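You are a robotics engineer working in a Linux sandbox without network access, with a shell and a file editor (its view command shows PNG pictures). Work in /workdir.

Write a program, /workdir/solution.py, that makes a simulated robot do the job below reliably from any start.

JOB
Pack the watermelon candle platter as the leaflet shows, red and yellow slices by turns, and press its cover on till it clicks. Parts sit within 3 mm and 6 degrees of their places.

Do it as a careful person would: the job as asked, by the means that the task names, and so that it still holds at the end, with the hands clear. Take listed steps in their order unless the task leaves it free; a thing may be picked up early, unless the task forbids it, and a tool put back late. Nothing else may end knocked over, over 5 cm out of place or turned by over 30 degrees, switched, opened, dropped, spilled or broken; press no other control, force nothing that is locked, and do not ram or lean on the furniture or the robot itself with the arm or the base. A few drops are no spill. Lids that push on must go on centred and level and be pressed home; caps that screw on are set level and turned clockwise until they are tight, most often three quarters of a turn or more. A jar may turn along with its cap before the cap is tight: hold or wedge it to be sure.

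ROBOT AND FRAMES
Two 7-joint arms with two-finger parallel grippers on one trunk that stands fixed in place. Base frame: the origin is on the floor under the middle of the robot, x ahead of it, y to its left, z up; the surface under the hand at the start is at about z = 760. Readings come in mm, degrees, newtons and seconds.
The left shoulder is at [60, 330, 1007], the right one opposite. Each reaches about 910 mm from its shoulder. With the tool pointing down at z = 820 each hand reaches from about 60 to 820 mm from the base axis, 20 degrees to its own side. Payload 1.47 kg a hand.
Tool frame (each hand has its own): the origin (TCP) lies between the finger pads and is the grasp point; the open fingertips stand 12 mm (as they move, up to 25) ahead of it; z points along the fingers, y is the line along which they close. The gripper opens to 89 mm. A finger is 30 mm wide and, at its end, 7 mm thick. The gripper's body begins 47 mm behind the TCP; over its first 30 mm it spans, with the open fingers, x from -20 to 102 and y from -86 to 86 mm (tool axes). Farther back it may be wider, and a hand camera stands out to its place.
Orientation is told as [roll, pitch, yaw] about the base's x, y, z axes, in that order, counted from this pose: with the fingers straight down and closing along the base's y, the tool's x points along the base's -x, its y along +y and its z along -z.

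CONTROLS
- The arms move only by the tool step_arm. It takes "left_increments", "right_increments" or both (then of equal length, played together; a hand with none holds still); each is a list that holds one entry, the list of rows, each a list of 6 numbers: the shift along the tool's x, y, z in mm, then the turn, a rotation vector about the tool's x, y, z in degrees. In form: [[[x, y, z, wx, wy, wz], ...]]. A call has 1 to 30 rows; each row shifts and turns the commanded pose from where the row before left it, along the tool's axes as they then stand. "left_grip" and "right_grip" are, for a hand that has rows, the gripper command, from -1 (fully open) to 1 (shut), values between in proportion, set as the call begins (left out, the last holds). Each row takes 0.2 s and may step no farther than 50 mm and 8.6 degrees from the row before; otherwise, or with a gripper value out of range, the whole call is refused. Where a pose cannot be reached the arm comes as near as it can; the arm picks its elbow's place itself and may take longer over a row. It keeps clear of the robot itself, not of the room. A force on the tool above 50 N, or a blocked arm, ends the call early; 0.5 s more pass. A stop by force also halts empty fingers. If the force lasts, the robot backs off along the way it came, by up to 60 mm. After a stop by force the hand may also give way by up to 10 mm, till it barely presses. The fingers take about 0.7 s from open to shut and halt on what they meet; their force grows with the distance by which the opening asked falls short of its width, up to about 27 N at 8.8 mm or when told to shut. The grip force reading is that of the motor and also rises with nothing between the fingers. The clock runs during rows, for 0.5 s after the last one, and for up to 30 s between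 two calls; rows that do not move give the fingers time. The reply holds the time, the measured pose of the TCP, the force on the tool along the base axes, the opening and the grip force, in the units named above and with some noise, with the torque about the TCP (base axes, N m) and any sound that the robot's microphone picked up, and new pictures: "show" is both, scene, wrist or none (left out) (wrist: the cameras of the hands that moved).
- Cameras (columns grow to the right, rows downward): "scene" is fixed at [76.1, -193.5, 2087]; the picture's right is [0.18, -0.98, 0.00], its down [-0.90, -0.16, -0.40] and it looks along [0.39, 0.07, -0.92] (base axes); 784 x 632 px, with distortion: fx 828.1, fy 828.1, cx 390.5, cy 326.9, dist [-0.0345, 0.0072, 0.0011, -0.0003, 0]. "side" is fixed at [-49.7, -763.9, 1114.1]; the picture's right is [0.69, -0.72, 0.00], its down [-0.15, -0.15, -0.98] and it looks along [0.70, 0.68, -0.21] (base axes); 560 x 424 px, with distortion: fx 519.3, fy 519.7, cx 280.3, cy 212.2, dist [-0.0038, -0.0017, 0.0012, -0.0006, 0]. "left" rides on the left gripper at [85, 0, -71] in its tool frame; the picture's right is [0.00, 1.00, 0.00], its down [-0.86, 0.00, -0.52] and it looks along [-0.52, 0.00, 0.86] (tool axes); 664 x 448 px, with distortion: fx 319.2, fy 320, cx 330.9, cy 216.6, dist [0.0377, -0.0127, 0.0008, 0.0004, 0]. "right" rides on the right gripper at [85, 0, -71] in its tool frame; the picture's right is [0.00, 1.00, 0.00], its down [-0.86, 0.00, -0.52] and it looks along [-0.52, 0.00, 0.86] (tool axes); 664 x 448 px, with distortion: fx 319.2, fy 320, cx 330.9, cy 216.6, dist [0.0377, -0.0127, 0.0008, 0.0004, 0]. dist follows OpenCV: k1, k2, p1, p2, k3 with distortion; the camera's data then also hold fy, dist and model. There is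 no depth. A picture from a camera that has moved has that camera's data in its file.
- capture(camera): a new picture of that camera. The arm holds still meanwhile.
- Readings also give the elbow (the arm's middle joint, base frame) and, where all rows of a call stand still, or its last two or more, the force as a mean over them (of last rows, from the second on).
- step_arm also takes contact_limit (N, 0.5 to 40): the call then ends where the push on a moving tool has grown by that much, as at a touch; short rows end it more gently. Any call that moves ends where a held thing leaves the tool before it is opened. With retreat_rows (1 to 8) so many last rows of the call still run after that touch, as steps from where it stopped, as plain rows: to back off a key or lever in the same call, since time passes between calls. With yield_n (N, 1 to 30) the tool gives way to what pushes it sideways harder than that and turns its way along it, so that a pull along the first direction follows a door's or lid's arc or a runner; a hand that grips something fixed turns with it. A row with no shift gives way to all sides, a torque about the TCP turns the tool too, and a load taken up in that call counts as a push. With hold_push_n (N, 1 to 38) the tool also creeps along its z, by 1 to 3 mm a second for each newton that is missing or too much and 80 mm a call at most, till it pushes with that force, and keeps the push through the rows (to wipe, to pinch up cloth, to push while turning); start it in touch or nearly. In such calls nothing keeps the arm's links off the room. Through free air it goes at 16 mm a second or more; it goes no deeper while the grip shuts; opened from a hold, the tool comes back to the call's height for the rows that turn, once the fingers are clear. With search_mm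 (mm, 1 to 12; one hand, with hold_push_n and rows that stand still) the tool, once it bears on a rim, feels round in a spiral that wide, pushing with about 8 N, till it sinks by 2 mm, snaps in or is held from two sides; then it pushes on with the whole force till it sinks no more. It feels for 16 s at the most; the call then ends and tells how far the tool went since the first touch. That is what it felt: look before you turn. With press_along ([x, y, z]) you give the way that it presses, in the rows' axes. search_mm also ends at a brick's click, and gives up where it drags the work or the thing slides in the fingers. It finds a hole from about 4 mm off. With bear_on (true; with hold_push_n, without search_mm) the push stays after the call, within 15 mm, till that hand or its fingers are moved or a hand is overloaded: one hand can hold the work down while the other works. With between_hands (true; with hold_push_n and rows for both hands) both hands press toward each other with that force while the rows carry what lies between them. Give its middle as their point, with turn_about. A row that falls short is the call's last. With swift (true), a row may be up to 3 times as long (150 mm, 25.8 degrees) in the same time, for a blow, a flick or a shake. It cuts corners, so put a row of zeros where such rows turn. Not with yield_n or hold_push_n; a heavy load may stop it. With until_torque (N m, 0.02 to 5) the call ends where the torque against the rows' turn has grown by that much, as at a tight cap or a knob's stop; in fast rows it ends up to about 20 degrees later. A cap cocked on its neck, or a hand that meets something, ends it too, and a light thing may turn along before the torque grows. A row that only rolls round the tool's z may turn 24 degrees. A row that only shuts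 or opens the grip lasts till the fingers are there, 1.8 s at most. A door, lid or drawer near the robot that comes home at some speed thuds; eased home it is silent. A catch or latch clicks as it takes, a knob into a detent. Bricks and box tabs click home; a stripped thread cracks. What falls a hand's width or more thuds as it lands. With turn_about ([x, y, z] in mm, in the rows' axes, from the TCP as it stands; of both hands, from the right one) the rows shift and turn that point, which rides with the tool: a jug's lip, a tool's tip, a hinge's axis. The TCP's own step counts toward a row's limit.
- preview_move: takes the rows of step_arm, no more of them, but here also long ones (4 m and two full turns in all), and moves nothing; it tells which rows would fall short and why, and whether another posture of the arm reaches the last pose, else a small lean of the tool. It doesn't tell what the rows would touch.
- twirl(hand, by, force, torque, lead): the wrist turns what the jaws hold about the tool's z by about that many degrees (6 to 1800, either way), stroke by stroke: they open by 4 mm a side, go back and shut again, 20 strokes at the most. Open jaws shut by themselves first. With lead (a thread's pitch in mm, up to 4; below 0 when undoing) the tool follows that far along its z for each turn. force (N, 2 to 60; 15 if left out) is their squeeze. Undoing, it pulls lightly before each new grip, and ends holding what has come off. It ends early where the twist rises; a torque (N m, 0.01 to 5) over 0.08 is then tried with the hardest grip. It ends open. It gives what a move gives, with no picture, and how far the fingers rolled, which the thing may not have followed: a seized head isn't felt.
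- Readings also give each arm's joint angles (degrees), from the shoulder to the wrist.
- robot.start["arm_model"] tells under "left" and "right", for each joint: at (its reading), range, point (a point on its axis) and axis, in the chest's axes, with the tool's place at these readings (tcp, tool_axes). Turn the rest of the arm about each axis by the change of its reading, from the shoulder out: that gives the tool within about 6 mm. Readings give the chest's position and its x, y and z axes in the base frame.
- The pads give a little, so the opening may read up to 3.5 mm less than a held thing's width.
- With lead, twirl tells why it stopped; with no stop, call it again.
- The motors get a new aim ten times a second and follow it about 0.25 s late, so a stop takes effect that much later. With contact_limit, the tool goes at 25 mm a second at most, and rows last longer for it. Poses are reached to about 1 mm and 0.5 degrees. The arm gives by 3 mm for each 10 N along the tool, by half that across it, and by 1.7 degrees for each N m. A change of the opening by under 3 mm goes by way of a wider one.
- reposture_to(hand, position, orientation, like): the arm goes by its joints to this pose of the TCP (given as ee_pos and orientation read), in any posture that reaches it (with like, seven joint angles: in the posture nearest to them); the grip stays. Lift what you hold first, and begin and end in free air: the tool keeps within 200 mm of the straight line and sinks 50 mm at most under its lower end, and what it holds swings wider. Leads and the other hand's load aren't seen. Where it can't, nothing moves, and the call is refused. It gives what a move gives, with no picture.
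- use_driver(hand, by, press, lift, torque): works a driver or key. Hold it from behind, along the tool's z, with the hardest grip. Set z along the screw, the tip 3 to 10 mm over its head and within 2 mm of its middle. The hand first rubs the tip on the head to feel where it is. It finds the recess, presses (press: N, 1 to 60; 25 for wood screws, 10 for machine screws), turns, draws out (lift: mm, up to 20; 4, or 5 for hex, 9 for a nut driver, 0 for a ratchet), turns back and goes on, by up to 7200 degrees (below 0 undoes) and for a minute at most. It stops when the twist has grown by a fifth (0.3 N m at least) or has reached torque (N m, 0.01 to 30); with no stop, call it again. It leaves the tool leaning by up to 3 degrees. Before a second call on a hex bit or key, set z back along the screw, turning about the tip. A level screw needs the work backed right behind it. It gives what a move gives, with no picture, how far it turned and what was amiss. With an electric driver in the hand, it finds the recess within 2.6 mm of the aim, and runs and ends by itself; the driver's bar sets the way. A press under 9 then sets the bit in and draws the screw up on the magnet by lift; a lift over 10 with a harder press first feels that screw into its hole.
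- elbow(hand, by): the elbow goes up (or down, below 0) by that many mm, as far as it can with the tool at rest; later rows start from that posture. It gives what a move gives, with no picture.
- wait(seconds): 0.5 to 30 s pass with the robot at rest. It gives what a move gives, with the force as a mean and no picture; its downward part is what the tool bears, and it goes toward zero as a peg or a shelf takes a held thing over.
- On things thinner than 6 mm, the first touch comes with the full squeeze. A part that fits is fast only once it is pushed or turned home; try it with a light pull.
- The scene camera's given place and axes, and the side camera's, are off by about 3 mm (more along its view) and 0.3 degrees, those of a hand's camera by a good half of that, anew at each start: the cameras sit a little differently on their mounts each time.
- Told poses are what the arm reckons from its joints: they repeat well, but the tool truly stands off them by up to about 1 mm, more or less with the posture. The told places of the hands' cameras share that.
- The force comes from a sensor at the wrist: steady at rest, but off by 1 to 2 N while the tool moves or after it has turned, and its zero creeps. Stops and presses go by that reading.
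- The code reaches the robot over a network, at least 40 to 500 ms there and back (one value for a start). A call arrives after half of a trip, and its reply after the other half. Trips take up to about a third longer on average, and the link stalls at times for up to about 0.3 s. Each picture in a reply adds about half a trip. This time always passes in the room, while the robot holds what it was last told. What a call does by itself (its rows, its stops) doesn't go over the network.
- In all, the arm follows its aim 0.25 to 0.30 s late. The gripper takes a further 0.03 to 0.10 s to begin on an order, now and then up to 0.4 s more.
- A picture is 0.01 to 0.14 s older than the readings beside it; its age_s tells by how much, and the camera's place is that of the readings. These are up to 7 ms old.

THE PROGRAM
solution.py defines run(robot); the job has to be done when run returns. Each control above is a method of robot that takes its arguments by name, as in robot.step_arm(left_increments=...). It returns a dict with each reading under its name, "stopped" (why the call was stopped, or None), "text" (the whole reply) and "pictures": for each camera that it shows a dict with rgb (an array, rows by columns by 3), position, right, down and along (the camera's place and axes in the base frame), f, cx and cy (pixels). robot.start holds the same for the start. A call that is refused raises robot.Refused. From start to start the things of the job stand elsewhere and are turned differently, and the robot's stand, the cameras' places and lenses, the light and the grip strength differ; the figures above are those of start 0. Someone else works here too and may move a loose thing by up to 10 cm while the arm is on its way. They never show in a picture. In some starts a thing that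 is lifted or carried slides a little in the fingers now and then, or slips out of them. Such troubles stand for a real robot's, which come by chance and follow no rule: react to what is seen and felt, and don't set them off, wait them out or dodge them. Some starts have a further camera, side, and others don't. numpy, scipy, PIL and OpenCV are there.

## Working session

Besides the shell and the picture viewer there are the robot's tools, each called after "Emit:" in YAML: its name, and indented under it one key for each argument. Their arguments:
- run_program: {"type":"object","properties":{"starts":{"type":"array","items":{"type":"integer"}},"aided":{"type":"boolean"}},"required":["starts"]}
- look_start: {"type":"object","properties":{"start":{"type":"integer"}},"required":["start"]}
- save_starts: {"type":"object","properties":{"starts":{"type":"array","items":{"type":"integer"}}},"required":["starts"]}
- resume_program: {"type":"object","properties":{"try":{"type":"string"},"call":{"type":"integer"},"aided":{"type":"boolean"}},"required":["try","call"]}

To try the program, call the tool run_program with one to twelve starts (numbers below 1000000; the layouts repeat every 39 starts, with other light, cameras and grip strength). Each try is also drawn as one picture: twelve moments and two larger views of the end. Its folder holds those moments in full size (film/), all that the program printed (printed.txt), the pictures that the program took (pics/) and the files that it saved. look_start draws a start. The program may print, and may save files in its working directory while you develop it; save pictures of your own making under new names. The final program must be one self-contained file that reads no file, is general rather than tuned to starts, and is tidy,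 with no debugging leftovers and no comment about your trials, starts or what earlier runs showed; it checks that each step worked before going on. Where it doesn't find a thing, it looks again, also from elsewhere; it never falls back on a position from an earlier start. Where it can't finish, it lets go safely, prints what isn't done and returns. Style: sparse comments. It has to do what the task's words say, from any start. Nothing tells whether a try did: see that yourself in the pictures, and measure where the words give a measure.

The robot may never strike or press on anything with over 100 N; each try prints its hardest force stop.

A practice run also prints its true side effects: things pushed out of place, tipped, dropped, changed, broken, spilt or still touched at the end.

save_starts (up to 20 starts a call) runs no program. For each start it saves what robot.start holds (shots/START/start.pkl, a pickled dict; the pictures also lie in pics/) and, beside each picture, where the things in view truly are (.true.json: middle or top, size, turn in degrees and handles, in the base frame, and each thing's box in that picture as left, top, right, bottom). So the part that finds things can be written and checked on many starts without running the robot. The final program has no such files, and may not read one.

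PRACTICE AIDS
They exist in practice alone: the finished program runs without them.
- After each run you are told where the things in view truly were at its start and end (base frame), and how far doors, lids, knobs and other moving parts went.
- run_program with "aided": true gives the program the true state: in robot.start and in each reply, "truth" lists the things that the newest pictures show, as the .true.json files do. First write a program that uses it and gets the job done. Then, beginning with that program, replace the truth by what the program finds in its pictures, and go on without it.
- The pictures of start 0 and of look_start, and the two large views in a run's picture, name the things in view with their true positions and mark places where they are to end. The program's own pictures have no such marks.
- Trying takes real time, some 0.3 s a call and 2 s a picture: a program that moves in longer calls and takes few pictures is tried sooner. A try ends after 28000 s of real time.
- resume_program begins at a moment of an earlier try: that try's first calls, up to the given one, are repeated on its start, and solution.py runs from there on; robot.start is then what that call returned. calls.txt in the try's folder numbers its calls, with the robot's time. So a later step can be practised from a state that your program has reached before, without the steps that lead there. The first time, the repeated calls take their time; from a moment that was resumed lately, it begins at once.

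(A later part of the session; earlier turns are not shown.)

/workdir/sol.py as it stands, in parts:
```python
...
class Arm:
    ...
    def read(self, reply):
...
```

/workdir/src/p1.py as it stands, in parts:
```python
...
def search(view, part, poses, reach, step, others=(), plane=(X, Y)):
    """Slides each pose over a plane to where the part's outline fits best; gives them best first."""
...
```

```bash
cd /workdir && sed -n 1,430p src/p1.py
```

```text
"""Packs the watermelon candle platter: red slices, yellow slices, white candle, cover.

Lengths are in mm and angles in degrees; poses are 4 x 4 matrices in the base frame.
"""
import itertools
from collections import namedtuple
from contextlib import suppress
from functools import partial

import cv2
import numpy as np
from scipy.spatial.transform import Rotation

X, Y, Z = np.eye(3)
DOWN = np.diag([-1.0, 1.0, -1.0])
TABLE = 760.0
BOARD = 9.0
WORK_AREA = (200.0, 900.0, -600.0, 650.0)
PLATTER_FLOOR = 14.0
BAY_RADIUS = 46.0
FULL_OPENING = 89.0
CLOSE = 300.0
CAMERA_PLACE = np.array([85.0, 0.0, -71.0])
CAMERA_AXES = Rotation.from_matrix([[0, -0.8557, -0.5174], [1, 0, 0], [0, -0.5174, 0.8557]]).as_matrix()
RED, YELLOW, GREEN, LIGHT, BRASS, ANY = range(6)
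COLOUR_AXES = np.array([[1, -1, 0], [0.5, 0.5, -1], [-1, 1, 0], [0.5, 0.5, 0], [0, 0.5, -1], [0, 0, 0]])


# Geometry

def unit(v):
    return v / np.maximum(np.linalg.norm(v, axis=-1, keepdims=True), 1e-9)


def wrap(angle, period=360.0):
    return (angle + period / 2) % period - period / 2


def turn(vector):
    return cv2.Rodrigues(np.radians(np.asarray(vector, float)))[0]


def turn_vector(axes):
    return Rotation.from_matrix(axes).as_rotvec(degrees=True)


def angle_between(a, b):
    return float(np.degrees(np.arccos(np.clip(unit(a) @ unit(b), -1, 1))))


def swing(a, b):
    """The least rotation that takes direction a to direction b."""
    return turn(unit(np.cross(a, b)) * angle_between(a, b))


def frame(place=(0, 0, 0), axes=np.eye(3)):
    pose = np.eye(4)
    pose[:3, :3], pose[:3, 3] = axes, place
    return pose


def inverse(pose):
    return frame(-pose[:3, 3] @ pose[:3, :3], pose[:3, :3].T)


def shifted(pose, shift):
    return frame(pose[:3, 3] + shift, pose[:3, :3])


def turned(pose, axes, about=None):
    about = pose[:3, 3] if about is None else about
    return frame(about + axes @ (pose[:3, 3] - about), axes @ pose[:3, :3])


def apply(pose, points):
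    return points @ pose[:3, :3].T + pose[:3, 3]


def tilt(pose):
    return angle_between(pose[:3, 2], Z)


def apart(a, b):
    return float(np.linalg.norm(a[:2, 3] - b[:2, 3]))


def differ(a, b, shift, angle):
    step = inverse(a) @ b
    return np.linalg.norm(step[:3, 3]) > shift or np.linalg.norm(turn_vector(step[:3, :3])) > angle


def heading(direction):
    return float(np.degrees(np.arctan2(direction[1], direction[0])))


def grid(*axes):
    return np.array(list(itertools.product(*axes)), float)


def radial(angles):
    angles = np.radians(angles)
    return np.stack([np.cos(angles), np.sin(angles), np.zeros_like(angles)], -1)


class Prism:
    """A convex upright prism over an anticlockwise polygon."""

    def __init__(self, polygon, low, high):
        sides = unit(np.cross(np.roll(polygon, -1, 0) - polygon, Z))
        self.normals = np.vstack([sides, Z, -Z])
        self.offsets = np.r_[(sides * polygon).sum(1), high, -low]
        self.corners = np.vstack([polygon + low * Z, polygon + high * Z])

    def distance(self, points):
        return (points @ self.normals.T - self.offsets).max(-1)

    def hides(self, eye, points, margin=1.0):
        room = self.offsets + margin - self.normals @ eye
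        speed = (points - eye) @ self.normals.T
        at = room / np.where(abs(speed) < 1e-9, 1e-9, speed)
        return np.where(speed < 0, at, 0).max(1) < np.minimum(np.where(speed < 0, 1, at).min(1), 1)


def drum(radius, low, high):
    return Prism(radius * radial(np.arange(0, 360, 15.0)), low, high)


def block(x, y, z):
    (x0, x1), (y0, y1) = sorted(x), sorted(y)
    return Prism(np.array([[x0, y0, 0], [x1, y0, 0], [x1, y1, 0], [x0, y1, 0]], float), *z)


def tip_length(opening):
    """How far the fingertips stand ahead of the TCP."""
    return float(np.interp(opening, [2, 26, 36, 44, 56, 70, 89], [24.9, 25.2, 24.6, 23.8, 22.0, 18.8, 12.3]))


def finger_solids(opening):
    half, tip = opening / 2, tip_length(opening)
    solids = []
    for side in (-1, 1):
        solids.append(block((-15, 15), (side * half, side * (half + 9)), (tip - 42, tip)))
        solids.append(block((-15, 19), (side * (half + 2), side * (half + 22)), (tip - 75, tip - 33)))
    return solids


def hand_points(opening):
    """Points over the fingers, the gripper's body, its camera, the box on its back and its flange."""
    half, tip = opening / 2, tip_length(opening)
    thickness = half + np.array([0, 2.6, 7.5])
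    side = np.vstack([grid((-15, 15), thickness, tip - np.arange(0, 33, 2)),
                      grid(range(-13, 14, 2), thickness, [tip]),
                      grid((-15, 19), [half + 22], (tip - 33, tip - 55)),
                      grid((-20, 20), (20, 55, 86), [-47]),
                      [[70, 20, -70], [100, 20, -54], [128, 20, -80]],
                      grid([-58], (0, 18), (-82, -102, -122)),
                      (48 * radial(np.arange(0, 181, 30.0)) - grid([0], [0], range(100, 251, 25))[:, None]).reshape(-1, 3)])
    return np.vstack([side, side * [1, -1, 1]])


def grips(top, width, shapes, yaws):
    """Tool poses in a part's frame, closing along its x. A shape is the tool's lean about that line,
    and how far below the part's top and how far off its middle the lower corner of the fingers is."""
    poses = []
    for (lean, depth, aside), yaw in itertools.product(shapes, yaws):
        level = turn(yaw * Z) @ DOWN
        axes = level @ turn(lean * Y)
        poses.append(frame(aside * level[:, 0] + (top - depth) * Z - axes @ [-15, 0, tip_length(width)], axes))
    return poses


def every_way(holds):
    """The holds also with the hand's camera on the other side, and also on the upturned part."""
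    holds = holds + [hold @ frame(axes=turn(180 * Z)) for hold in holds]
    return holds + [frame(axes=turn(180 * X)) @ hold for hold in holds]


# Outlines: one row per edge point, holding place, tangent, direction to the coloured side, colour

NO_EDGES = np.zeros((0, 10))


def edge(points, tangents, inward, colour):
    columns = [np.broadcast_to(part, points.shape) for part in (points, tangents, inward)]
    return np.hstack(columns + [np.full((len(points), 1), float(colour))])


def moved_outline(pose, outline):
    axes = pose[:3, :3].T
    return np.hstack([apply(pose, outline[:, :3]), outline[:, 3:6] @ axes, outline[:, 6:9] @ axes, outline[:, 9:]])


def circle_edge(radius, height, count, colour=ANY, inward=-1):
    out = radial(np.arange(count) * 360.0 / count)
    return edge(radius * out + height * Z, np.cross(Z, out), inward * out, colour)


def drum_outline(eye, radius, low, high, bevel=0.0, creases=True):
    rows = []
    for height, cap_seen in ((high, eye[2] > high), (low, eye[2] < low)):
        ring = circle_edge(radius - bevel, height, 36)
        rows.append(ring if cap_seen and creases else ring[(ring[:, :2] @ eye[:2] > radius ** 2) != cap_seen])
    distance = np.hypot(*eye[:2])
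    if distance > 1.5 * radius:
        spread = np.degrees(np.arccos(radius / distance))
        for out in radial(heading(eye) + np.array([-spread, spread])):
            rows.append(edge(radius * out + np.arange(low + 3, high - 1, 4.0)[:, None] * Z, Z, -out, ANY))
    return np.vstack(rows)


class Part:
    """A thing of known shape, with the pose at which it was last seen."""
    solids = ()
    twists = [frame(axes=turn(yaw * Z)) for yaw in range(0, 360, 30)]
    rests, rocks = [np.eye(3)], [0]
    spread = [8, 8, 0.01]
    least_score, mark_weight = 0.6, 0.2

    def __init__(self):
        self.pose = None
        self.score = 0.0

    def at(self, pose, score=0.0):
        twin = object.__new__(type(self))
        twin.__dict__.update(self.__dict__, pose=pose, score=score)
        return twin

    def update(self, seen, view):
        """Takes over a new sighting, unless it is a distant one that only confirms what is known."""
        self.score = seen.score
        if self.pose is None or view.is_close(seen.pose) or differ(self.pose, seen.pose, 14, 14):
            self.pose = seen.pose

    def flipped(self):
        return self.at(self.pose @ frame(axes=turn(180 * X)), self.score)

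    def bodies(self):
        """The solids that block the view."""
        return [(inverse(self.pose), self.solids[0])]

    def corners(self):
        return apply(self.pose, np.vstack([solid.corners for solid in self.solids]))

    def distance(self, points):
        local = apply(inverse(self.pose), points)
        return np.min([solid.distance(local) for solid in self.solids], 0)

    def landings(self, hold):
        """Ways to put the part on a flat surface from a hold: cost, pose when let go, and pose at rest."""
        def standing(axes):
            return frame(-min((solid.corners @ axes[2]).min() for solid in self.solids) * Z, axes)

        found = []
        for rest, rock in itertools.product(self.rests, self.rocks):
            pose = standing(rest @ turn(rock * X))
            if tilt(pose @ hold) > 110 and apply(pose @ hold, hand_points(self.width + 8))[:, 2].min() > -1:
                found.append((angle_between(rest[2], Z) / 10 + abs(rock) / 10, pose, standing(rest)))
        return found

    def key_outline(self, eye):
        return self.outline(eye)

    def marks(self, eye):
        """Fine edges that tell a close fit from a near miss."""
        return NO_EDGES

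    def right_way_up(self, view, others):
        return self

    def levelled(self, view, others):
        """The part fitted as standing flat, if the picture allows that."""
        up = Z if tilt(self.pose) < 90 else -Z
        if angle_between(self.pose[:3, 2], up) > 6:
            return self
        flat = turned(self.pose, swing(self.pose[:3, 2], up))
        spread = [20, 20, view.depth_spread(flat), 0.05, 0.05, self.spread[-1]]
        return best_of([refine(view, self, flat, spread, 2.5, others, share=0.5)], self.score - 0.1) or self

    def track(self, view, others):
        """The part as the picture shows it near its last pose, or None."""
        depth = view.depth_spread(self.pose)

        def fit(pose, reach):
            spread = [20, 20, depth, *self.spread]
            return refine(view, self, pose, spread, reach, others, turn_axes=pose[:3, :3], share=0.5)

        fits = [fit(self.pose, 3)]
        if fits[0].score < 0.85:
            poses = [shifted(self.pose, k * depth * Z) for k in (-0.4, 0, 0.4)]
            fits += [fit(pose, 4) for pose in search(view, self, poses, 16, 2, others)]
        best = best_of(fits, self.least_score)
        return best and best.levelled(view, others).right_way_up(view, others)


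class Slice(Part):
    """Origin in the middle, x from the flat inner face to the rind, z towards the wick."""
    INNER, FLESH, PITH, RIND, INSET, HALF = 24.0, 58.85, 63.0, 67.85, 2.27, 16.0
    SEEDS = np.array([[3.8, 16.1, 16], [3.8, -16.1, 16], [-5.1, 11, 16], [-5.1, -11, 16],
                      [-12.7, 0, 16], [7.3, 0, 16]])
    twists = [np.eye(4)]
    rests = [np.eye(3)] + [swing(radial(angle), -Z) for angle in (120.0, -120.0, 0.0, 180.0)]
    rocks = [0, -15, 15, -32, 32]
    spread = [15, 15, 30]
    count, width, radius, hover = 3, 44.0, 35.0, 50.0
    holds = grips(HALF, width, [(0, 18, -15), (15, 19, -14), (30, 20, -11), (30, 12.5, -7.2),
                                (42, 20, -4), (42, 14, -1.5)], (90, -90))
    spare_holds = every_way(holds + grips(HALF, width, [(0, 10, -15), (55, 25, -6)], (90, -90)))

    def __init__(self, colour):
        super().__init__()
        self.colour = colour
        self.name = "red slice" if colour == RED else "yellow slice"
        apex = -BAY_RADIUS * X
        corner = self.INNER * np.tan(np.pi / 6) - self.INSET / np.cos(np.pi / 6)

        def span(radius):
            return 30 - np.degrees(np.arcsin(self.INSET / radius))

        rows, faces = [], []

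        def add(points, tangent, inward, paint, face, other=None):
            rows.append(edge(points + apex, tangent, inward, paint))
            pair = (face, np.zeros(3) if other is None else other)
            faces.append(np.stack([np.broadcast_to(f, points.shape) for f in pair], 1))

        out = radial(np.linspace(-25, 25, 14))
        for up in (Z, -Z):
            level = self.HALF * up
            add(self.RIND * out + level, np.cross(Z, out), -out - up, GREEN, up, out)
            add(self.PITH * out + level, np.cross(Z, out), out, GREEN, up)
            add(self.FLESH * out + level, np.cross(Z, out), -out, colour, up)
            add(self.INNER * X + np.linspace(-9, 9, 7)[:, None] * Y + level, Y, X - up, colour, up, -X)
        heights = np.linspace(-12, 12, 5)[:, None] * Z
        for side in (1, -1):
            along, face = radial(30.0 * side), radial(120.0 * side)
            for up in (Z, -Z):
                line = np.linspace(29, 56, 10)[:, None] * along - self.INSET * face
                add(line + self.HALF * up, along, -face - up, colour, up, face)
            add(self.INNER * X + side * corner * Y + heights, Z, X - face, colour, face, -X)
            add(self.RIND * radial(side * span(self.RIND)) + heights, Z, -along - face, GREEN, face, along)
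            add(self.PITH * radial(side * span(self.PITH)) + heights, Z, along, GREEN, face)
            add(self.FLESH * radial(side * span(self.FLESH)) + heights, Z, -along, colour, face)
        self.edges, self.faces = np.vstack(rows), np.vstack(faces)
        out = unit((self.SEEDS - apex) * [1, 1, 0])
        across = np.cross(Z, out)
        rows = [edge(self.SEEDS + 2.45 * out, across, out, LIGHT)]
        for side, (along, half) in itertools.product((1, -1), ((1.0, 1.35), (-0.5, 1.2))):
            rows.append(edge(self.SEEDS + along * out + side * half * across, out, side * across, LIGHT))
        self.seed_edges = np.vstack(rows)
        arc = self.RIND * radial(np.linspace(-1, 1, 7) * span(self.RIND))
        polygon = np.vstack([arc, [self.INNER, corner, 0], [self.INNER, -corner, 0]])
        self.solids = [Prism(polygon + apex, -self.HALF, self.HALF)]

    def edges_between(self, eye, faces_seen):
        facing = np.einsum("nfk,nk->nf", self.faces, unit(eye - self.edges[:, :3]))
        # From close by, the two edges of a face seen almost edge-on are easily taken for each other.
        edge_on = ((abs(facing - 0.05) < 0.07) & (facing != 0)).any(1) & (np.linalg.norm(eye) < CLOSE)
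        return self.edges[((facing > 0).sum(1) == faces_seen) & ~edge_on]

    def key_outline(self, eye):
        return self.edges_between(eye, 1)

    def marks(self, eye):
        return self.seed_edges if eye[2] - self.HALF > 0.4 * np.linalg.norm(eye) else NO_EDGES

    def outline(self, eye):
        creases = self.edges_between(eye, 2)
        creases[:, -1] = ANY
        return np.vstack([self.key_outline(eye), creases, self.marks(eye) if np.linalg.norm(eye) < CLOSE else NO_EDGES])

    def seat(self, slot):
        # Red slices sit a little far out, which leaves room for a finger between their tips.
        radius = BAY_RADIUS + (0.6 if self.colour == RED else 0.3)
        return frame(radius * radial(60.0 * slot) + (PLATTER_FLOOR + self.HALF) * Z, turn(60 * slot * Z))

    def right_way_up(self, view, others):
        near, far = facing_first(view, self)
        seeds = apply(near.pose, self.SEEDS)
        seeds = seeds[view.shows(seeds, others)]
        if len(seeds) < 3 or not view.faces(seeds[0], near.pose[:3, 2], 70, 1.0):
            return self
        around, within = (lookup(view.rgb, view.project(seeds + (offsets @ near.pose[:3, :3].T)[:, None]))[..., 0]
                          for offsets in (4 * radial(np.arange(0, 360, 30.0)), grid(range(-2, 3), range(-2, 3), [0])))
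        shade = np.median(within.min(0) / (np.median(around, 0) + 1))
        return near if shade < 0.85 else far if shade > 0.92 else self

    def fit(self, view, spot, others):
        spread = [50, 50, 8, 15, 15, 50]
        found = []
        for rest, floor in itertools.product(self.rests, view.floors(spot, others, [TABLE + 5])):
            place = view.towards(spot, floor + 8 - (self.solids[0].corners @ rest[2]).min()) - 8 * Z
            poses = [frame(place, turn(yaw * Z) @ rest) for yaw in range(0, 360, 15)]
            poses = search(view, self, poses, 21, 3.5, others)[:3]
            found += [refine(view, self, pose, spread, 6, others) for pose in poses[:2]]
            if not best_of(found, 0.85):
                leans = [turn(18 * axis) for axis in radial(np.arange(0, 360, 45.0))]
                poses = search(view, self, [turned(p, lean) for p in poses for lean in leans], 9, 3, others)
                found += [refine(view, self, pose, spread, 5, others) for pose in poses[:3]]
            if best_of(found, 0.75):
                break
        return best_of(found, self.least_score)

    def find(self, view, others):
        found = []
        for spot in view.spots(view.paints[..., self.colour], TABLE + 32, 18, 0.2, 7):
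            known = list(others) + found
            if view.shows(spot[None], known)[0]:
                piece = self.fit(view, spot, known)
                if piece and all(part.distance(piece.pose[:3, 3]) > 2 for part in known):
                    found.append(piece.right_way_up(view, known))
        return found


class Candle(Part):
    """Origin in the middle, z towards the wick."""
    name = "white candle"
    HALF = 27.0
    count, width, radius, hover = 1, 36.0, 18.0, 50.0
    solids = [drum(radius, -HALF, HALF)]
    rests = [np.eye(3), turn(90 * X), turn(-90 * X)]
    holds = grips(HALF, width, [(0, 18, -15), (25, 19, -11), (40, 19, -4)], [90])
    spare_holds = every_way(holds + grips(HALF, width, [(45, 28, -6), (53, 32, -5), (90, 42, 8)], [90]))

    def seat(self, slot):
        return frame((PLATTER_FLOOR + self.HALF) * Z)

    def outline(self, eye):
        return drum_outline(eye, self.radius, 0.5 - self.HALF, self.HALF, 0.5)

    def key_outline(self, eye):
```

```bash
cd /workdir && sed -n 431,830p src/p1.py
```

```text
        return drum_outline(eye, self.radius, 0.5 - self.HALF, self.HALF, 0.5, creases=False)

    def right_way_up(self, view, others):
        near, far = facing_first(view, self)
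        top, axis = apply(near.pose, self.HALF * Z), near.pose[:3, 2]
        if not view.faces(top, axis, 74, 1.5) or not view.shows(top + grid(*[(-5, 5)] * 3), others).all():
            return self
        across = unit(np.cross(axis, view.eye - top))
        axes = np.array([across, np.cross(axis, across), axis])

        def ridge(points):
            left, middle, right = (lookup(view.light, view.project(top + (points + k * X) @ axes)) for k in (-2, 0, 2))
            return abs(middle - (left + right) / 2)

        grain = np.median(ridge(grid((-8, -7, -6, 6, 7, 8), range(-3, 4), [0])))
        wick = ridge(grid(np.linspace(-2, 2, 9), (-1, 0, 1), range(6))).max() - 4 * grain
        return near if wick > 0.07 else far if wick < 0.05 else self

    def find(self, view, others):
        usual = float(np.median(view.light))
        pale = ramp(np.hypot(view.rg, view.gb - 0.04), 0.14, 0.07) * ramp(view.light - usual, -0.3, 0.5)
        found = []
        for spot in view.spots(pale, TABLE + 40, 20, 0.12, 6):
            floors = view.floors(spot, others)
            standing = [frame(view.towards(spot, floor + self.HALF + 9) - 9 * Z) for floor in floors]
            lying = [frame(view.towards(spot, floor + self.radius), turn(yaw * Z) @ turn(90 * Y))
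                     for yaw in range(0, 180, 15) for floor in floors]
            for pose in search(view, self, standing, 24, 2, others):
                found.append(refine(view, self, pose, [50, 50, 5, 2, 2, 0.01], 3, others))
            for pose in search(view, self, lying, 24, 3, others)[:2]:
                found.append(refine(view, self, pose, [50, 50, 5, 30, 4, 0.01], 4, others, turn_axes=pose[:3, :3]))

        def is_wax(part):
            rg, gb, light = tint(view, part)
            return np.hypot(rg, gb - 0.05) < 0.1 and light > usual - 0.1

        return [part for part in found if part.score > 0.78 and is_wax(part)]


class Cover(Part):
    """Origin on top of the knob."""
    name = "cover"
    KNOB, ROOF, FOOT = 13.85, -20.2, -88.7
    count, width, radius, hover = 1, 2 * KNOB, 80.0, 72.0
    solids = [drum(KNOB, ROOF, 0), drum(radius, FOOT, ROOF)]
    spread = [3, 3, 0.01]
    least_score, mark_weight = 0.5, 0.4
    holds = grips(0, width, [(0, 18, -15), (25, 18, -10), (40, 18, -3)], [90])
    spare_holds = holds

    def seat(self, slot):
        return frame((PLATTER_FLOOR + 0.5 - self.FOOT) * Z)

    def key_outline(self, eye):
        return drum_outline(eye, self.KNOB, -11.3, 0, creases=False)

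    def marks(self, eye):
        band = circle_edge(78.6, -78.7, 60, LIGHT, 1)
        return np.vstack([circle_edge(78.2, self.ROOF, 60), circle_edge(79.1, -86.8, 60, LIGHT),
                          band[band[:, :2] @ eye[:2] < 64 ** 2]])

    def outline(self, eye):
        return np.vstack([self.key_outline(eye), self.marks(eye), circle_edge(73.9, -21.5, 40, LIGHT)])

    def levelled(self, view, others):
        """Only the knob is easy to see, so the lean is found by trying the hem all round it."""
        def leaning(lean):
            return frame(apply(self.pose, -6 * Z), turn(lean)) @ frame(6 * Z)

        def fit(pose, play):
            return refine(view, self, pose, [20, 20, view.depth_spread(pose), play, play, 0.01], 2, others, share=0.5)

        level = fit(leaning(0 * Z), 0.05)
        if not view.is_close(self.pose):
            return level
        poses = [self.pose, level.pose]
        if level.score < 0.8:
            poses += search(view, self, map(leaning, grid(range(-33, 34, 3), range(-33, 34, 3), [0])), 2, 2, others)[:3]
        return best_of([fit(pose, 4) for pose in poses], level.score + 0.04) or level

    def find(self, view, others):
        tan = np.clip(view.gb, -0.1, 0.3) * (1 - view.paints[..., :LIGHT].max(-1))
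        found = []
        for spot in view.spots(tan, TABLE + BOARD - self.FOOT, 14, 0.05, 6):
            poses = [frame(view.towards(spot, floor - self.FOOT)) for floor in view.floors(spot, others)]
            for pose in search(view, self, poses, 15, 1.5)[:2]:
                seen = refine(view, self, pose, [50, 50, max(view.depth_spread(pose), 3), 1.5, 1.5, 0.01], 2)
                found.append(seen.levelled(view, others) if view.is_close(pose) and seen.score > 0.4 else seen)

        def is_wood(part):
            rg, gb, _ = tint(view, part)
            return 0.08 < rg < 0.45 and 0.15 < gb < 0.6 and gb > rg - 0.04

        return [part for part in found if part.score > (0.62 if view.is_close(part.pose) else 0.77) and is_wood(part)]


class Platter(Part):
    """Origin under the middle, x through a bay. Packed parts are kept with poses in this frame."""
    name = "platter"
    RIM = 24.0
    solids = [drum(76.5, 0, RIM), drum(85.5, 0, PLATTER_FLOOR)]
    least_score = 0.5

    def __init__(self):
        super().__init__()
        self.packed = {}

    def contents(self):
        return [part.at(self.pose @ part.pose) for part in self.packed.values()]

    def outline(self, eye):
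        rows = [circle_edge(20.25, 22.1, 42, LIGHT, 1), circle_edge(22.5, 22.1, 42, LIGHT),
                circle_edge(70.7, 24.9, 40), circle_edge(73.9, 24.9, 40), circle_edge(84.8, 13.2, 40)]
        profile = np.array([[1.25, 15], [1.25, 19], [0, 24.1], [-1.25, 19], [-1.25, 15]])
        for along in radial(np.arange(30, 360, 60.0)):
            across = np.cross(Z, along)
            bearing = (profile[:, 0] - eye @ across) / (eye[2] - profile[:, 1])
            for (aside, height), inward in ((profile[bearing.argmin()], across), (profile[bearing.argmax()], -across)):
                line = np.linspace(30, 62, 10)[:, None] * along + aside * across + height * Z
                rows.append(edge(line, along, inward, BRASS))
        owners = [None] * len(rows) + list(self.packed.values())
        for part in self.packed.values():
            edges = moved_outline(part.pose, part.key_outline(apply(inverse(part.pose), eye)))
            rows.append(edges[edges[:, 2] > self.RIM])
        for part in self.packed.values():
            (back, solid), = part.bodies()
            rows = [r if owner is part else r[~solid.hides(apply(back, eye), apply(back, r[:, :3]))]
                    for r, owner in zip(rows, owners)]
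        return np.vstack(rows)

    def fit(self, view, pose, others):
        level = frame([*pose[:2, 3], TABLE], turn(heading(pose[:3, 0]) * Z))
        return refine(view, self, pose, [20, 20, 0.5, 0.1, 0.1, 10], 2, others, level, share=0.4)

    def scan(self, view, poses, reach, others):
        found = []
        for pose in search(view, self, poses, reach, 3, others)[:2]:
            poses = search(view, self, [turned(pose, turn(yaw * Z)) for yaw in (-3, -1.5, 0, 1.5, 3)], 3, 1, others)
            found += [self.fit(view, pose, others) for pose in poses[:1]]
        return found

    def track(self, view, others):
        fits = [self.fit(view, self.pose, others)]
        if fits[0].score < 0.7:
            fits += self.scan(view, [self.pose], 15, others)
        return best_of(fits, self.least_score)

    def find(self, view, others):
        dark = np.maximum(ramp(float(np.median(view.light)) - view.light, 0, 0.5) * ramp(view.rg, 0.03, 0.15),
                          view.paints[..., :LIGHT].max(-1))
        yaws = range(0, 360, 6) if self.packed else range(-30, 30, 4)
        found = []
        for spot in view.spots(dark, TABLE + 20, 84, 0.15, 3):
            if not best_of(found, 0.7):
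                found += self.scan(view, [frame([*spot[:2], TABLE], turn(yaw * Z)) for yaw in yaws], 21, others)
        best = best_of(found, self.least_score + 0.03)
        if best and self.pose is not None:
            # Of the six turns that look alike, the one nearest to the last is the likeliest.
            yaw = 60 * round((heading(self.pose[:3, 0]) - heading(best.pose[:3, 0])) / 60)
            best = best_of([self.fit(view, turned(best.pose, turn(yaw * Z)), others)], best.score - 0.08) or best
        return best


# Seeing

def ramp(value, low, high):
    return np.clip((value - low) / (high - low), 0, 1)


def lookup(image, pixels):
    flat = np.clip(pixels.reshape(-1, 2), -9, 9999).astype(np.float32)
    padded = np.zeros((len(flat) // 256 + 1, 256, 2), np.float32)
    padded.reshape(-1, 2)[:len(flat)] = flat
    values = cv2.remap(image, padded, None, cv2.INTER_LINEAR, borderMode=cv2.BORDER_REPLICATE)
    return values.reshape(padded.size // 2, -1)[:len(flat)].reshape(pixels.shape[:-1] + image.shape[2:])


class View:
    """A picture, its camera's pose, and the solids known to stand in its way."""

    def __init__(self, picture, pose, blockers=()):
        self.eye, self.axes = pose[:3, 3], pose[:3, :3]
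        self.focal = np.array([picture["f"], picture.get("fy", picture["f"])])
        self.centre = np.array([picture["cx"], picture["cy"]])
        self.dist = picture.get("dist", np.zeros(5))
        self.blockers = list(blockers)
        rgb = cv2.GaussianBlur(np.asarray(picture["rgb"], np.float32), (0, 0), 0.6)
        self.size = np.array(rgb.shape[1::-1])
        self.rgb = rgb
        r, g, b = cv2.split(np.log(rgb + 10))
        self.rg, self.gb, self.light = r - g, g - b, g
        self.paints = np.dstack([ramp(self.rg - self.gb, 0.25, 0.75),
                                 ramp(self.gb - self.rg, 0.12, 0.65) * ramp(self.rg, -0.15, -0.03),
                                 ramp(self.gb - self.rg, 0.15, 0.7) * ramp(-self.rg, 0.03, 0.15),
                                 g, self.gb - self.rg / 2 - b / 2])

    def project(self, points):
        local = (points - self.eye) @ self.axes
        depth = np.maximum(local[..., 2], 1.0)
        x, y = local[..., 0] / depth, local[..., 1] / depth
        k1, k2, p1, p2, k3 = self.dist
        rr = np.minimum(x * x + y * y, 3.0)
        gain = 1 + rr * (k1 + rr * (k2 + rr * k3))
        return np.stack([x * gain + 2 * p1 * x * y + p2 * (rr + 2 * x * x),
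                         y * gain + p1 * (rr + 2 * y * y) + 2 * p2 * x * y], -1) * self.focal + self.centre

    def scale(self, point):
        return self.focal[0] / max((point - self.eye) @ self.axes[:, 2], 30.0)

    def is_close(self, pose):
        return np.linalg.norm(pose[:3, 3] - self.eye) < CLOSE

    def depth_spread(self, pose):
        """How far a fit may change a height: only a close view can tell it."""
        return 20.0 if self.is_close(pose) else 0.5

    def faces(self, point, normal, angle, scale):
        return angle_between(normal, self.eye - point) < angle and self.scale(point) > scale

    def framed(self, points):
        pixels = self.project(points)
        return ((pixels > 3) & (pixels < self.size - 4)).all(-1) & ((points - self.eye) @ self.axes[:, 2] > 20)

    def shows(self, points, others=()):
        free = self.framed(points)
        for back, solid in self.blockers + [body for part in others for body in part.bodies()]:
            free &= ~solid.hides(apply(back, self.eye), apply(back, points))
        return free

    def sees(self, part, others, share):
        points = apply(part.pose, part.key_outline(apply(inverse(part.pose), self.eye))[:, :3])
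        return self.shows(points, others).mean() > share

    def edges(self, outline, pose, others=()):
        """The visible edge points of an outline, their outward normals in the picture and their colours."""
        rows = moved_outline(pose, outline(apply(inverse(pose), self.eye)))
        rows = rows[self.shows(rows[:, :3], others)]
        points = rows[:, :3]
        at, ahead, inside = self.project(np.stack([points, points + 0.1 * rows[:, 3:6], points + 0.1 * rows[:, 6:9]]))
        normals = unit((ahead - at)[:, ::-1] * [1, -1])
        normals[((inside - at) * normals).sum(1) > 0] *= -1
        return points, normals, rows[:, 9].astype(int)

    def contrast(self, pixels, step, colours):
        """How much each edge point (last axis but one) looks like its edge, 0 to 1, and the raw colour step."""
        both = np.stack([pixels - step, pixels + step])
        inner, outer = lookup(self.rgb, both)
        change = inner - outer
        jump = np.where(colours == ANY, np.linalg.norm(change, axis=-1), (change * COLOUR_AXES[colours]).sum(-1))
        jump = np.maximum(jump, 0)
        inner, outer = lookup(self.paints, both)
        fall = np.maximum((inner - outer)[..., np.arange(len(colours)), np.minimum(colours, BRASS)], 0)
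        fall = np.where(colours >= LIGHT, fall / (fall + 0.2), fall)
        return np.where(colours == ANY, jump / (jump + 25), fall), jump

    def match(self, pixels, normals, colours, window):
        """The offset along each normal to the likeliest edge, and how sure that edge is."""
        offsets = np.linspace(-window, window, 2 * int(np.clip(3 * window, 6, 16)) + 1)
        tangents = normals[:, ::-1] * [1, -1]
        probes = pixels + offsets[:, None, None] * normals + np.array([-1.2, 0, 1.2])[:, None, None, None] * tangents
        likeness, jump = (v.mean(0) for v in self.contrast(probes, max(0.9, window / 8) * normals, colours))
        likeness = np.maximum(likeness, 0.3 * ramp(jump, 0, 17) * (colours < LIGHT))
        response = jump * ramp(likeness, 0, 0.15) if window < 3.5 else likeness
        best = (response * (1 - 0.3 * (offsets[:, None] / window) ** 2)).argmax(0)
        inner = np.clip(best, 1, len(offsets) - 2)
        column = np.arange(len(best))
        a, b, c = (response[inner + k, column] for k in (-1, 0, 1))
        fine = np.clip(0.5 * (a - c) / np.minimum(a - 2 * b + c, -1e-6), -1, 1)
        sure = ramp(likeness[inner, column], 0.08, 0.35) * (best == inner)
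        return offsets[inner] + fine * (offsets[1] - offsets[0]), sure

    def confirms(self, outline, pose, others):
        """How well the picture bears out each visible point of an outline, 0 to 1."""
        points, normals, colours = self.edges(outline, pose, others)
        if not len(points):
            return np.zeros(0)
        slack = np.clip(0.5 * self.scale(pose[:3, 3]), 0.8, 1.15)
        offsets, sure = self.match(self.project(points), normals, colours, 3 * slack)
        return sure * ramp(abs(offsets), 2 * slack, slack)

    def towards(self, spot, height):
        """The point at this height on the line of sight through a spot."""
        return self.eye + (spot - self.eye) * (self.eye[2] - height) / (self.eye[2] - spot[2])

    def floors(self, spot, others, usual=(TABLE, TABLE + BOARD)):
        """Heights on which a thing seen towards this spot may rest."""
        gap = min((apart(part.pose, frame(spot)) for part in others if isinstance(part, Platter)), default=np.inf)
        if self.is_close(frame(spot)) and gap < 130:
            return [*usual, TABLE + 18, TABLE + 32, TABLE + 46]
        return [TABLE + 18] if gap < 75 else usual

    def from_above(self, image, height, cell=3.0):
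        x0, x1, y0, y1 = WORK_AREA
        x, y = np.meshgrid(np.arange(x0, x1, cell), np.arange(y0, y1, cell), indexing="ij")
        places = np.stack([x, y, np.full_like(x, height)], -1)
        return places, lookup(image, self.project(places)), self.framed(places)

    def spots(self, image, height, radius, least, count):
        """Places where a disc of this radius stands out from its surroundings, the clearest first."""
        places, plan, framed = self.from_above(image.astype(np.float32), height)
        outer = radius + max(9.0, radius / 4)
        steps = np.arange(-(outer // 3), outer // 3 + 1) * 3.0
        distance = np.hypot(*np.meshgrid(steps, steps))
        disc, ring = distance <= radius, (distance > radius) & (distance <= outer)
        kernel = disc / disc.sum() - ring / ring.sum()
        response = cv2.filter2D(plan, -1, kernel) * framed
        found = []
        while len(found) < count and response.max() > least:
            found.append(places[np.unravel_index(response.argmax(), response.shape)])
            response[np.linalg.norm(places - found[-1], axis=-1) < max(30.0, radius / 2)] = 0
        return found


def search(view, part, poses, reach, step, others=(), plane=(X, Y)):
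    """Slides each pose over a plane to where the part's outline fits best; gives them best first."""
    steps = np.arange(-round(reach / step), round(reach / step) + 1) * step
    shifts = grid(steps, steps) @ np.array(plane)
    ranked = []

    def outline(eye):
        return np.vstack([part.key_outline(eye), part.marks(eye) if np.linalg.norm(eye) < CLOSE else NO_EDGES])

    for pose in poses:
        points, normals, colours = view.edges(outline, pose, others)
        if len(points) >= 12:
            gap = max(1.0, 0.7 * step * view.scale(pose[:3, 3]))
            fits = view.contrast(view.project(points + shifts[:, None]), gap * normals, colours)[0].sum(1)
            ranked.append((fits.max() / (len(points) + 10), shifted(pose, shifts[fits.argmax()])))
    return [pose for _, pose in sorted(ranked, key=lambda entry: -entry[0])]


def refine(view, part, pose, spread, reach, others=(), prior=None, axes=np.eye(3), turn_axes=np.eye(3), share=0.7):
    """Fits the outline to the picture and scores the fit.

    spread: the likely shift along the axes and turn about the turn_axes, counted from the prior.
    share: how much of the outline has to be in sight for a full score.
    """
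    prior = pose if prior is None else prior
    stiffness = 1 / np.square(spread)
    first = max(reach * view.scale(pose[:3, 3]), 2.0)
    for window in np.r_[first, np.geomspace(first, 2.0, 2 + int(2 * np.log2(first / 2))), 1.6, 1.6]:
        points, normals, colours = view.edges(part.outline, pose, others)
        if len(points) < 12:
            return part.at(pose)
        pixels = view.project(points)
        offsets, sure = view.match(pixels, normals, colours, window)
        slopes = 10 * ((view.project(points + 0.1 * np.eye(3)[:, None]) - pixels) * normals).sum(-1).T
        jacobian = np.hstack([slopes @ axes, np.radians(np.cross(points - pose[:3, 3], slopes)) @ turn_axes])
        drift = np.r_[(pose - prior)[:3, 3] @ axes, turn_vector(pose[:3, :3] @ prior[:3, :3].T) @ turn_axes]
        step = np.zeros(6)
        for tolerance in window * np.array([1.0, 0.5, 0.3, 0.25]):
            weights = sure / (1 + ((offsets - jacobian @ step) / tolerance) ** 2) ** 2 / (0.4 * window) ** 2
            weighted = jacobian.T * weights
            step = np.linalg.solve(weighted @ jacobian + np.diag(stiffness), weighted @ offsets - stiffness * drift)
        pose = turned(shifted(pose, axes @ step[:3]), turn(turn_axes @ step[3:]))
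    found = view.confirms(part.key_outline, pose, others)
    score = found.sum() / max(len(found), 16, share * len(part.key_outline(apply(inverse(pose), view.eye))))
    marks = view.confirms(part.marks, pose, others) if view.is_close(pose) else []
    return part.at(pose, float(score * (1 - part.mark_weight * (1 - marks.mean()) if len(marks) else 1)))


def best_of(parts, least):
    best = max(parts, key=lambda part: part.score, default=None)
    return best if best is not None and best.score >= least else None


def facing_first(view, part):
    """A part and its upturned twin, the one whose top faces the camera first."""
    twins = part, part.flipped()
    return twins if part.pose[:3, 2] @ (view.eye - part.pose[:3, 3]) > 0 else twins[::-1]


def tint(view, part):
    """The median log colour ratios over a part's outline, drawn in towards its middle."""
    pixels = view.project(view.edges(part.key_outline, part.pose)[0])
    pixels = np.vstack([pixels.mean(0) + k * (pixels - pixels.mean(0)) for k in (0.3, 0.6)])
    return [float(np.median(lookup(image, pixels))) for image in (view.rg, view.gb, view.light)]


def camera_offset(picture, opening):
    """Where a hand's camera really sits against its drawing, judged by the open fingers, and the fit's score."""
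    half = opening / 2
    lines = [((14, 2.5, 11.78), (14, 5.5, 11.78), -Z, 8), ((-10, 0, 10.62), (10, 0, 10.62), Y, 12),
             ((-14.45, 0, -18), (-14.45, 0, 6), Y, 14), ((15, 7.71, 8), (15, 7.71, -1), -Y, 8),
             ((15, 8.58, -8), (15, 8.58, -22), -Y, 10)]
    rows = []
    for mirror in (np.array([1, 1, 1]), np.array([1, -1, 1])):
        for a, b, inward, count in lines:
            points = (np.linspace(a, b, count) + half * Y) * mirror
            rows.append(edge(points, unit(points[1] - points[0]), -inward * mirror, LIGHT))
    fingers = Part()
    fingers.outline = lambda eye: np.vstack(rows)
    view = View(picture, frame(CAMERA_PLACE, CAMERA_AXES))
    poses = [frame(depth * CAMERA_AXES[:, 2]) for depth in np.arange(-9, 9.1, 1.5)]
    pose = search(view, fingers, poses, 6, 0.5, plane=CAMERA_AXES.T[:2])[0]
    fit = refine(view, fingers, pose, [9, 9, 9, 0.001, 0.001, 0.001], 1.0)
    return -fit.pose[:3, 3], fit.score
```

```bash
cd /workdir && cat src/dev.py build.py ed.py sm lg; awk 'length>120 {print FILENAME": "FNR": "length}' src/p*.py
```

```text
# ---- dev harness
import sys, time, pickle, traceback
np.set_printoptions(precision=1, suppress=True, linewidth=200)
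_log = None
def L(*a):
    print(*a, file=_log)
def _ps(p):
    return '%s %s y%.1f t%.1f s%.2f' % (p.name[:3], p.pose[:3, 3], heading(p.pose[:3, 0]), tilt(p.pose), p.score)
def _d(a, b):
    e = inverse(a) @ b
    return np.r_[e[:3, 3], turn_vector(e[:3, :3])]
class _Robot:
    def __init__(s, r):
        s.r, s.start, s.Refused, s.n, s.pic, s.t = r, r.start, r.Refused, 0, None, 0
    def __getattr__(s, name):
        def call(**k):
            s.n += 1
            if HOOK: HOOK(s, name, k)
            try: o = getattr(s.r, name)(**k)
            except s.Refused as e:
                L('  #%d %s REFUSED %s' % (s.n, name, e)); raise
            h = 'left' if 'left_increments' in k or k.get('hand') == 'left' else 'right'
            x = [l[:150] for l in o['text'].split('\n') if not l.startswith(('left_', 'right_', 'chest', 'time', 'every row', 'picture', 'left joints', 'right joints'))]
            s.t = o.get('time', s.t)
            if name == 'preview_move':
                if x: L('  #%d preview' % s.n, x)
            elif h + '_ee_pos' in o:
                L('  #%d %s %s n%d' % (s.n, name[:4], h[0], len(k.get(h + '_increments', [[]])[0])), o[h + '_ee_pos'], o[h + '_orientation'], 'F', o[h + '_force'], 'w', o[h + '_width'], 'q', np.round(o[h + '_joint angles'][4:]), 't', o['time'], x or '')
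            if o.get('pictures'): s.pic = o
            return o
        return call
HOOK = None
_looks = []
def _st(p): return (p.name, p.pose, p.score)
def _wrap(cls, name, before=None, after=None):
    f = getattr(cls, name)
    def g(self, *a, **k):
        if before: before(self, *a)
        o = f(self, *a, **k)
        if after: after(self, o, *a)
        return o
    setattr(cls, name, g)
def _save(j, view, arm=None):
    o = j.robot.pic; (cam, p), = o['pictures'].items()
    _looks.append(dict(n=j.robot.n, cam=cam, pic={k: v for k, v in p.items() if k != 'rgb'}, png=cv2.imencode('.png', p['rgb'])[1], pose=frame(view.eye, view.axes),
        tool=arm and arm.tool, opening=arm and arm.opening, load=arm and arm.load and _st(arm.load), loose=[_st(p) for p in j.loose], platter=j.platter.pose,
        packed={k: _st(p) for k, p in j.platter.packed.items()}, truth=o.get('truth')))
def _obs0(j, view):
    j._t = time.process_time()
    if view is j.overview: _save(j, view)
def _obs1(j, o, view):
    L('LOOK %d (#%d) %.1fs' % (len(_looks) - 1, j.robot.n, time.process_time() - j._t), _ps(j.platter) if j.platter.pose is not None else None)
    L('   loose', ' | '.join(_ps(p) for p in j.loose))
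    if j.platter.packed: L('   packed', ' | '.join('%s %s s%.2f' % (str(k)[:1], _d(p.seat(k), p.pose), p.score) for k, p in j.platter.packed.items()))
    T = j.robot.pic.get('truth')
    if T: L('   truth', ' | '.join('%s %s y%s t%s' % (t['name'][:8], t['centre'], t.get('yaw'), t.get('tilt')) for t in T if t['name'].endswith(('candle', 'cover', 'platter'))))
_wrap(Job, 'observe', _obs0, _obs1)
_wrap(Arm, 'look', after=lambda a, v: _save(_job, v, a))
def _cl0(j, a, v): a._old = a.load.pose
_wrap(Job, 'check_load', _cl0, lambda j, o, a, v: L('LOAD', a.load.name, 'shift', (a.load.pose - a._old)[:3, 3], 'turn', turn_vector(a.load.pose[:3, :3] @ a._old[:3, :3].T), 's%.2f' % a.load.score))
_wrap(Job, 'plan', after=lambda j, m: L('PLAN', _ps(m.part), m.arm.side, 'lean %d' % round(angle_between(m.hold[:3, 2], -Z)), 'open', m.pick.opening, 'slot', m.slot, 'cost %.1f' % m.cost))
for _n in ('insert', 'set_down', 'release', 'survey', 'free_hands'):
    _wrap(Job, _n, before=lambda j, *a, n=_n: L(n.upper()))
_init = Setback.__init__
Setback.__init__ = lambda s, m: (L('SETBACK', m), _init(s, m))[1]
def run(robot):
    global _log, _job
    _log = open('log.txt', 'w', buffering=1)
    t0 = time.time()
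    try:
        _job = Job(_Robot(robot))
        L('calib', [(a.camera[:3, 3] - CAMERA_PLACE, round(a.camera_score, 2)) for a in _job.arms])
        _job.run()
    except Exception:
        L(traceback.format_exc()); print(traceback.format_exc()[-600:])
    finally:
        pickle.dump(_looks, open('looks.pkl', 'wb'))
        L('END calls', _job.robot.n, 'looks', len(_looks), 'cpu %d real %d' % (time.process_time(), time.time() - t0))
import sys
parts=['p1','p2','p3']
src='\n\n'.join(open(f'/workdir/src/{p}.py').read() for p in parts)
open('/workdir/sol.py','w').write(src)
for p in sys.argv[1:]: src+='\n\n'+open(f'/workdir/src/{p}.py').read()
compile(src,'solution.py','exec')
open('/workdir/solution.py','w').write(src)
print(src.count('\n'),'lines')
def sub(path,*pairs):
    s=open(path).read()
    for a,b in zip(pairs[::2],pairs[1::2]):
        assert s.count(a)==1,(s.count(a),a)
        s=s.replace(a,b)
    open(path,'w').write(s)
def between(path,a,b,new):
    s=open(path).read();i=s.index(a);j=s.index(b,i+1) if b else len(s)
    open(path,'w').write(s[:i]+new+s[j:])
#!/bin/bash
# sm RUN: compact story of each try
for d in /workdir/runs/$(printf %03d $1)_start${2:-*}; do echo "== $(basename $d) $(tail -1 $d/log.txt)"
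python3 - $d/log.txt <<'PY'
import sys,re
o='';n=0;look=0
for l in open(sys.argv[1]):
    if l.startswith('  #'):
        n=int(l.split()[0][1:])
        if 'preview' in l:o+=' pv#%d'%n
        if 'REFUSED' in l:o+=' REF#%d'%n
        m=re.search(r'heard: ([\w ,]+)',l)
        if m:o+=' <%s>'%m[1]
        if 'force on the tool' in l:o+=' t'
    if l.startswith('LOOK'):look=int(l.split()[1])
    m=re.match(r'PLAN (\w).* t([\d.]+) s[\d.]+ (\w)\w+ lean (\d+).*slot (\w)',l)
    if m:o+=' %s%s%s>%s'%(m[1],m[3].upper(),m[4],m[5])+('(t%d)'%float(m[2]) if float(m[2])>8 else '')
    m=re.match(r'LOAD .* shift \[(.*)\] turn \[(.*)\] s(.*)',l)
    if m:
        a,b=([float(x) for x in g.split()] for g in m.groups()[:2])
        if max(map(abs,a))>2 or max(map(abs,b))>2.5 or float(m[3])<.7:o+=' {L%d %s %s %s}'%(look+1,a,b,m[3])
    if l.startswith('SETBACK'):o+=' [#%d L%d %s]'%(n,look,l[8:60].strip())
    if l.startswith('SURVEY'):o+=' S'
print(o[:900])
PY
done
#!/bin/bash
# lg RUN_START FROM TO [width] [exclude]: log lines between call numbers
r=${1%_*}; s=${1#*_}
f=/workdir/runs/$(printf %03d $r)_start$s/log.txt
awk -v a=$2 -v b=$3 '/^  #/{n=substr($1,2)+0} n>=a&&n<=b' $f | grep -vE "${5:-^   (loose|truth)}" | cut -c1-${4:-200}
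src/p1.py: 157: 124
src/p3.py: 144: 123
```

```bash
cd /workdir && ./lg 13_144 90 106 260; echo; grep -h -A0 "" /dev/null; python3 - <<'E'
import glob,re
# statistics on the descent and inward calls across recent runs
for d in sorted(glob.glob('runs/01[123]_*')):
    L=open(d+'/log.txt').read().split('\n')
    for i,l in enumerate(L):
        if l.startswith('INSERT'):
            calls=[x for x in L[i:i+40] if x.startswith('  #') and 'step' in x][:4]
            pl=[x for x in L[:i] if x.startswith('PLAN')][-1]
            F=[re.search(r'F \[(.*?)\]',c)[1].split() for c in calls]
            F=[[float(v) for v in f] for f in F]
            if len(F)==4 and max(abs(F[k][j]-F[0][j]) for k in (2,3) for j in range(3))>1.5:
                print(d[5:],calls[2].split()[0],pl[5:8],F, ['force on' in c for c in calls])
E
```

```text
  #90 step l n16 [599.5, 324.6, 866.2] [-0.1, -0.4, -172.8] F [0.8, -0.3, -1.1] w 88.8 q [-3. 52. 10.] t 185.4 
LOOK 26 (#90) 0.1s pla [642.4  41.6 759.9] y7.4 t0.1 s0.00
   packed 2 [ 0.3 -0.1 -0.   0.   0.   0. ] s0.96 | 4 [-0.   0.6  0.   0.   0.   0.4] s0.91 | 0 [ 0.2 -0.4  0.  -0.   0.  -0.1] s0.97 | 3 [-0.5  0.3  0.  -0.   0.   0.3] s0.97
  #91 step l n6 [599.7, 323.7, 835.5] [-0.3, -0.1, -172.3] F [0.9, 0.1, -1.1] w 58.0 q [-4. 47. 11.] t 187.9 
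LOOK 27 (#91) 0.0s pla [642.4  41.6 759.9] y7.4 t0.1 s0.00
   packed 2 [ 0.3 -0.1 -0.   0.   0.   0. ] s0.96 | 4 [-0.   0.6  0.   0.   0.   0.4] s0.91 | 0 [ 0.2 -0.4  0.  -0.   0.  -0.1] s0.97 | 3 [-0.5  0.3  0.  -0.   0.   0.3] s0.97
  #92 step l n6 [599.6, 323.2, 810.3] [0.0, -0.1, -172.4] F [0.1, -0.5, -0.1] w 58.0 q [-4. 44. 11.] t 190.3 
  #93 step l n2 [600.4, 323.5, 806.7] [0.2, 0.0, -172.4] F [0.1, 0.1, 0.3] w 58.0 q [-4. 43. 11.] t 191.7 
  #94 step l n1 [600.5, 323.6, 807.1] [0.2, 0.0, -172.4] F [0.0, -0.1, 0.4] w 43.9 q [-4. 43. 11.] t 193.2 
  #95 step l n4 [600.3, 323.9, 829.4] [0.2, 0.0, -172.4] F [0.3, -0.1, -0.9] w 43.9 q [-4. 46. 11.] t 195.0 
INSERT
  #97 step l n24 [673.2, -0.2, 861.9] [0.2, -0.1, 37.5] F [-1.9, -1.0, 2.0] w 43.9 q [ -27.   77. -104.] t 201.2 
LOAD yellow slice shift [-0.3 -0.1 -0.2] turn [ 0.2  0.1 -0.3] s0.98
LOOK 28 (#97) 0.3s pla [641.7  41.3 759.8] y7.5 t0.1 s0.86
   packed 2 [ 0.3 -0.1 -0.   0.   0.  -0.1] s0.96 | 4 [-0.1  0.6  0.   0.  -0.   0.2] s0.91 | 0 [ 0.2 -0.4  0.  -0.   0.  -0.1] s0.97 | 3 [-0.5  0.2  0.  -0.   0.   0.3] s0.98
  #98 step l n2 [672.7, -0.4, 851.6] [0.3, -0.1, 37.0] F [-2.2, -1.0, 2.0] w 43.9 q [ -28.   76. -104.] t 203.4 
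  #99 step l n6 [673.6, 0.1, 828.8] [0.4, 0.0, 37.5] F [-0.3, 0.1, 3.5] w 43.9 q [ -28.   73. -104.] t 205.5 
  #100 step l n6 [671.8, 3.6, 828.8] [0.1, -0.2, 37.6] F [3.8, -2.2, 6.9] w 43.9 q [ -28.   72. -103.] t 207.7 
LOAD yellow slice shift [ 0.1  0.  -0.1] turn [-0.1  0.   0. ] s0.97
LOOK 29 (#100) 0.4s pla [641.7  41.5 759.8] y7.5 t0.1 s0.72
   packed 2 [ 0.3 -0.2 -0.   0.   0.  -0.1] s0.98 | 0 [ 0.2 -0.4  0.  -0.   0.  -0.1] s0.97 | 3 [-0.5  0.1  0.  -0.   0.   0.3] s0.99
SETBACK the platter is not packed as it was
FREE_HANDS
SET_DOWN
  #102 step l n19 [486.9, 55.3, 827.4] [0.4, -0.4, 149.5] F [2.0, 0.8, -2.7] w 43.9 q [-9. 44.  9.] t 214.1 
  #103 step l n18 [487.4, 55.0, 798.0] [0.4, -0.3, 149.5] F [0.4, 0.2, -0.2] w 43.9 q [-11.  40.  10.] t 218.4 ["stopped in row 17 (left hand): the force on the tool changed by as much as was asked; the commanded pose now lies on the row's line, as far along a
RELEASE
  #104 step l n1 [487.1, 55.3, 798.0] [0.4, -0.3, 149.5] F [-0.1, 0.7, 0.1] w 52.0 q [-11.  40.  10.] t 219.8 
  #105 step l n4 [487.1, 54.8, 828.3] [0.4, -0.3, 149.5] F [0.3, 0.4, 0.1] w 52.0 q [-9. 44.  9.] t 221.6 
  #106 step l n4 [486.8, 55.2, 865.2] [0.4, -0.3, 149.5] F [-0.2, 0.5, -0.1] w 88.8 q [-7. 50.  7.] t 223.3 
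LOOK 30 (#106) 0.0s pla [641.7  41.5 759.8] y7.5 t0.1 s0.00
   packed 2 [ 0.3 -0.2 -0.   0.   0.  -0.1] s0.98 | 0 [ 0.2 -0.4  0.  -0.   0.  -0.1] s0.97 | 3 [-0.5  0.1  0.  -0.   0.   0.3] s0.99
SURVEY
Traceback (most recent call last):
  File "<stdin>", line 10, in <module>
ValueError: could not convert string to float: '0.3,'
```

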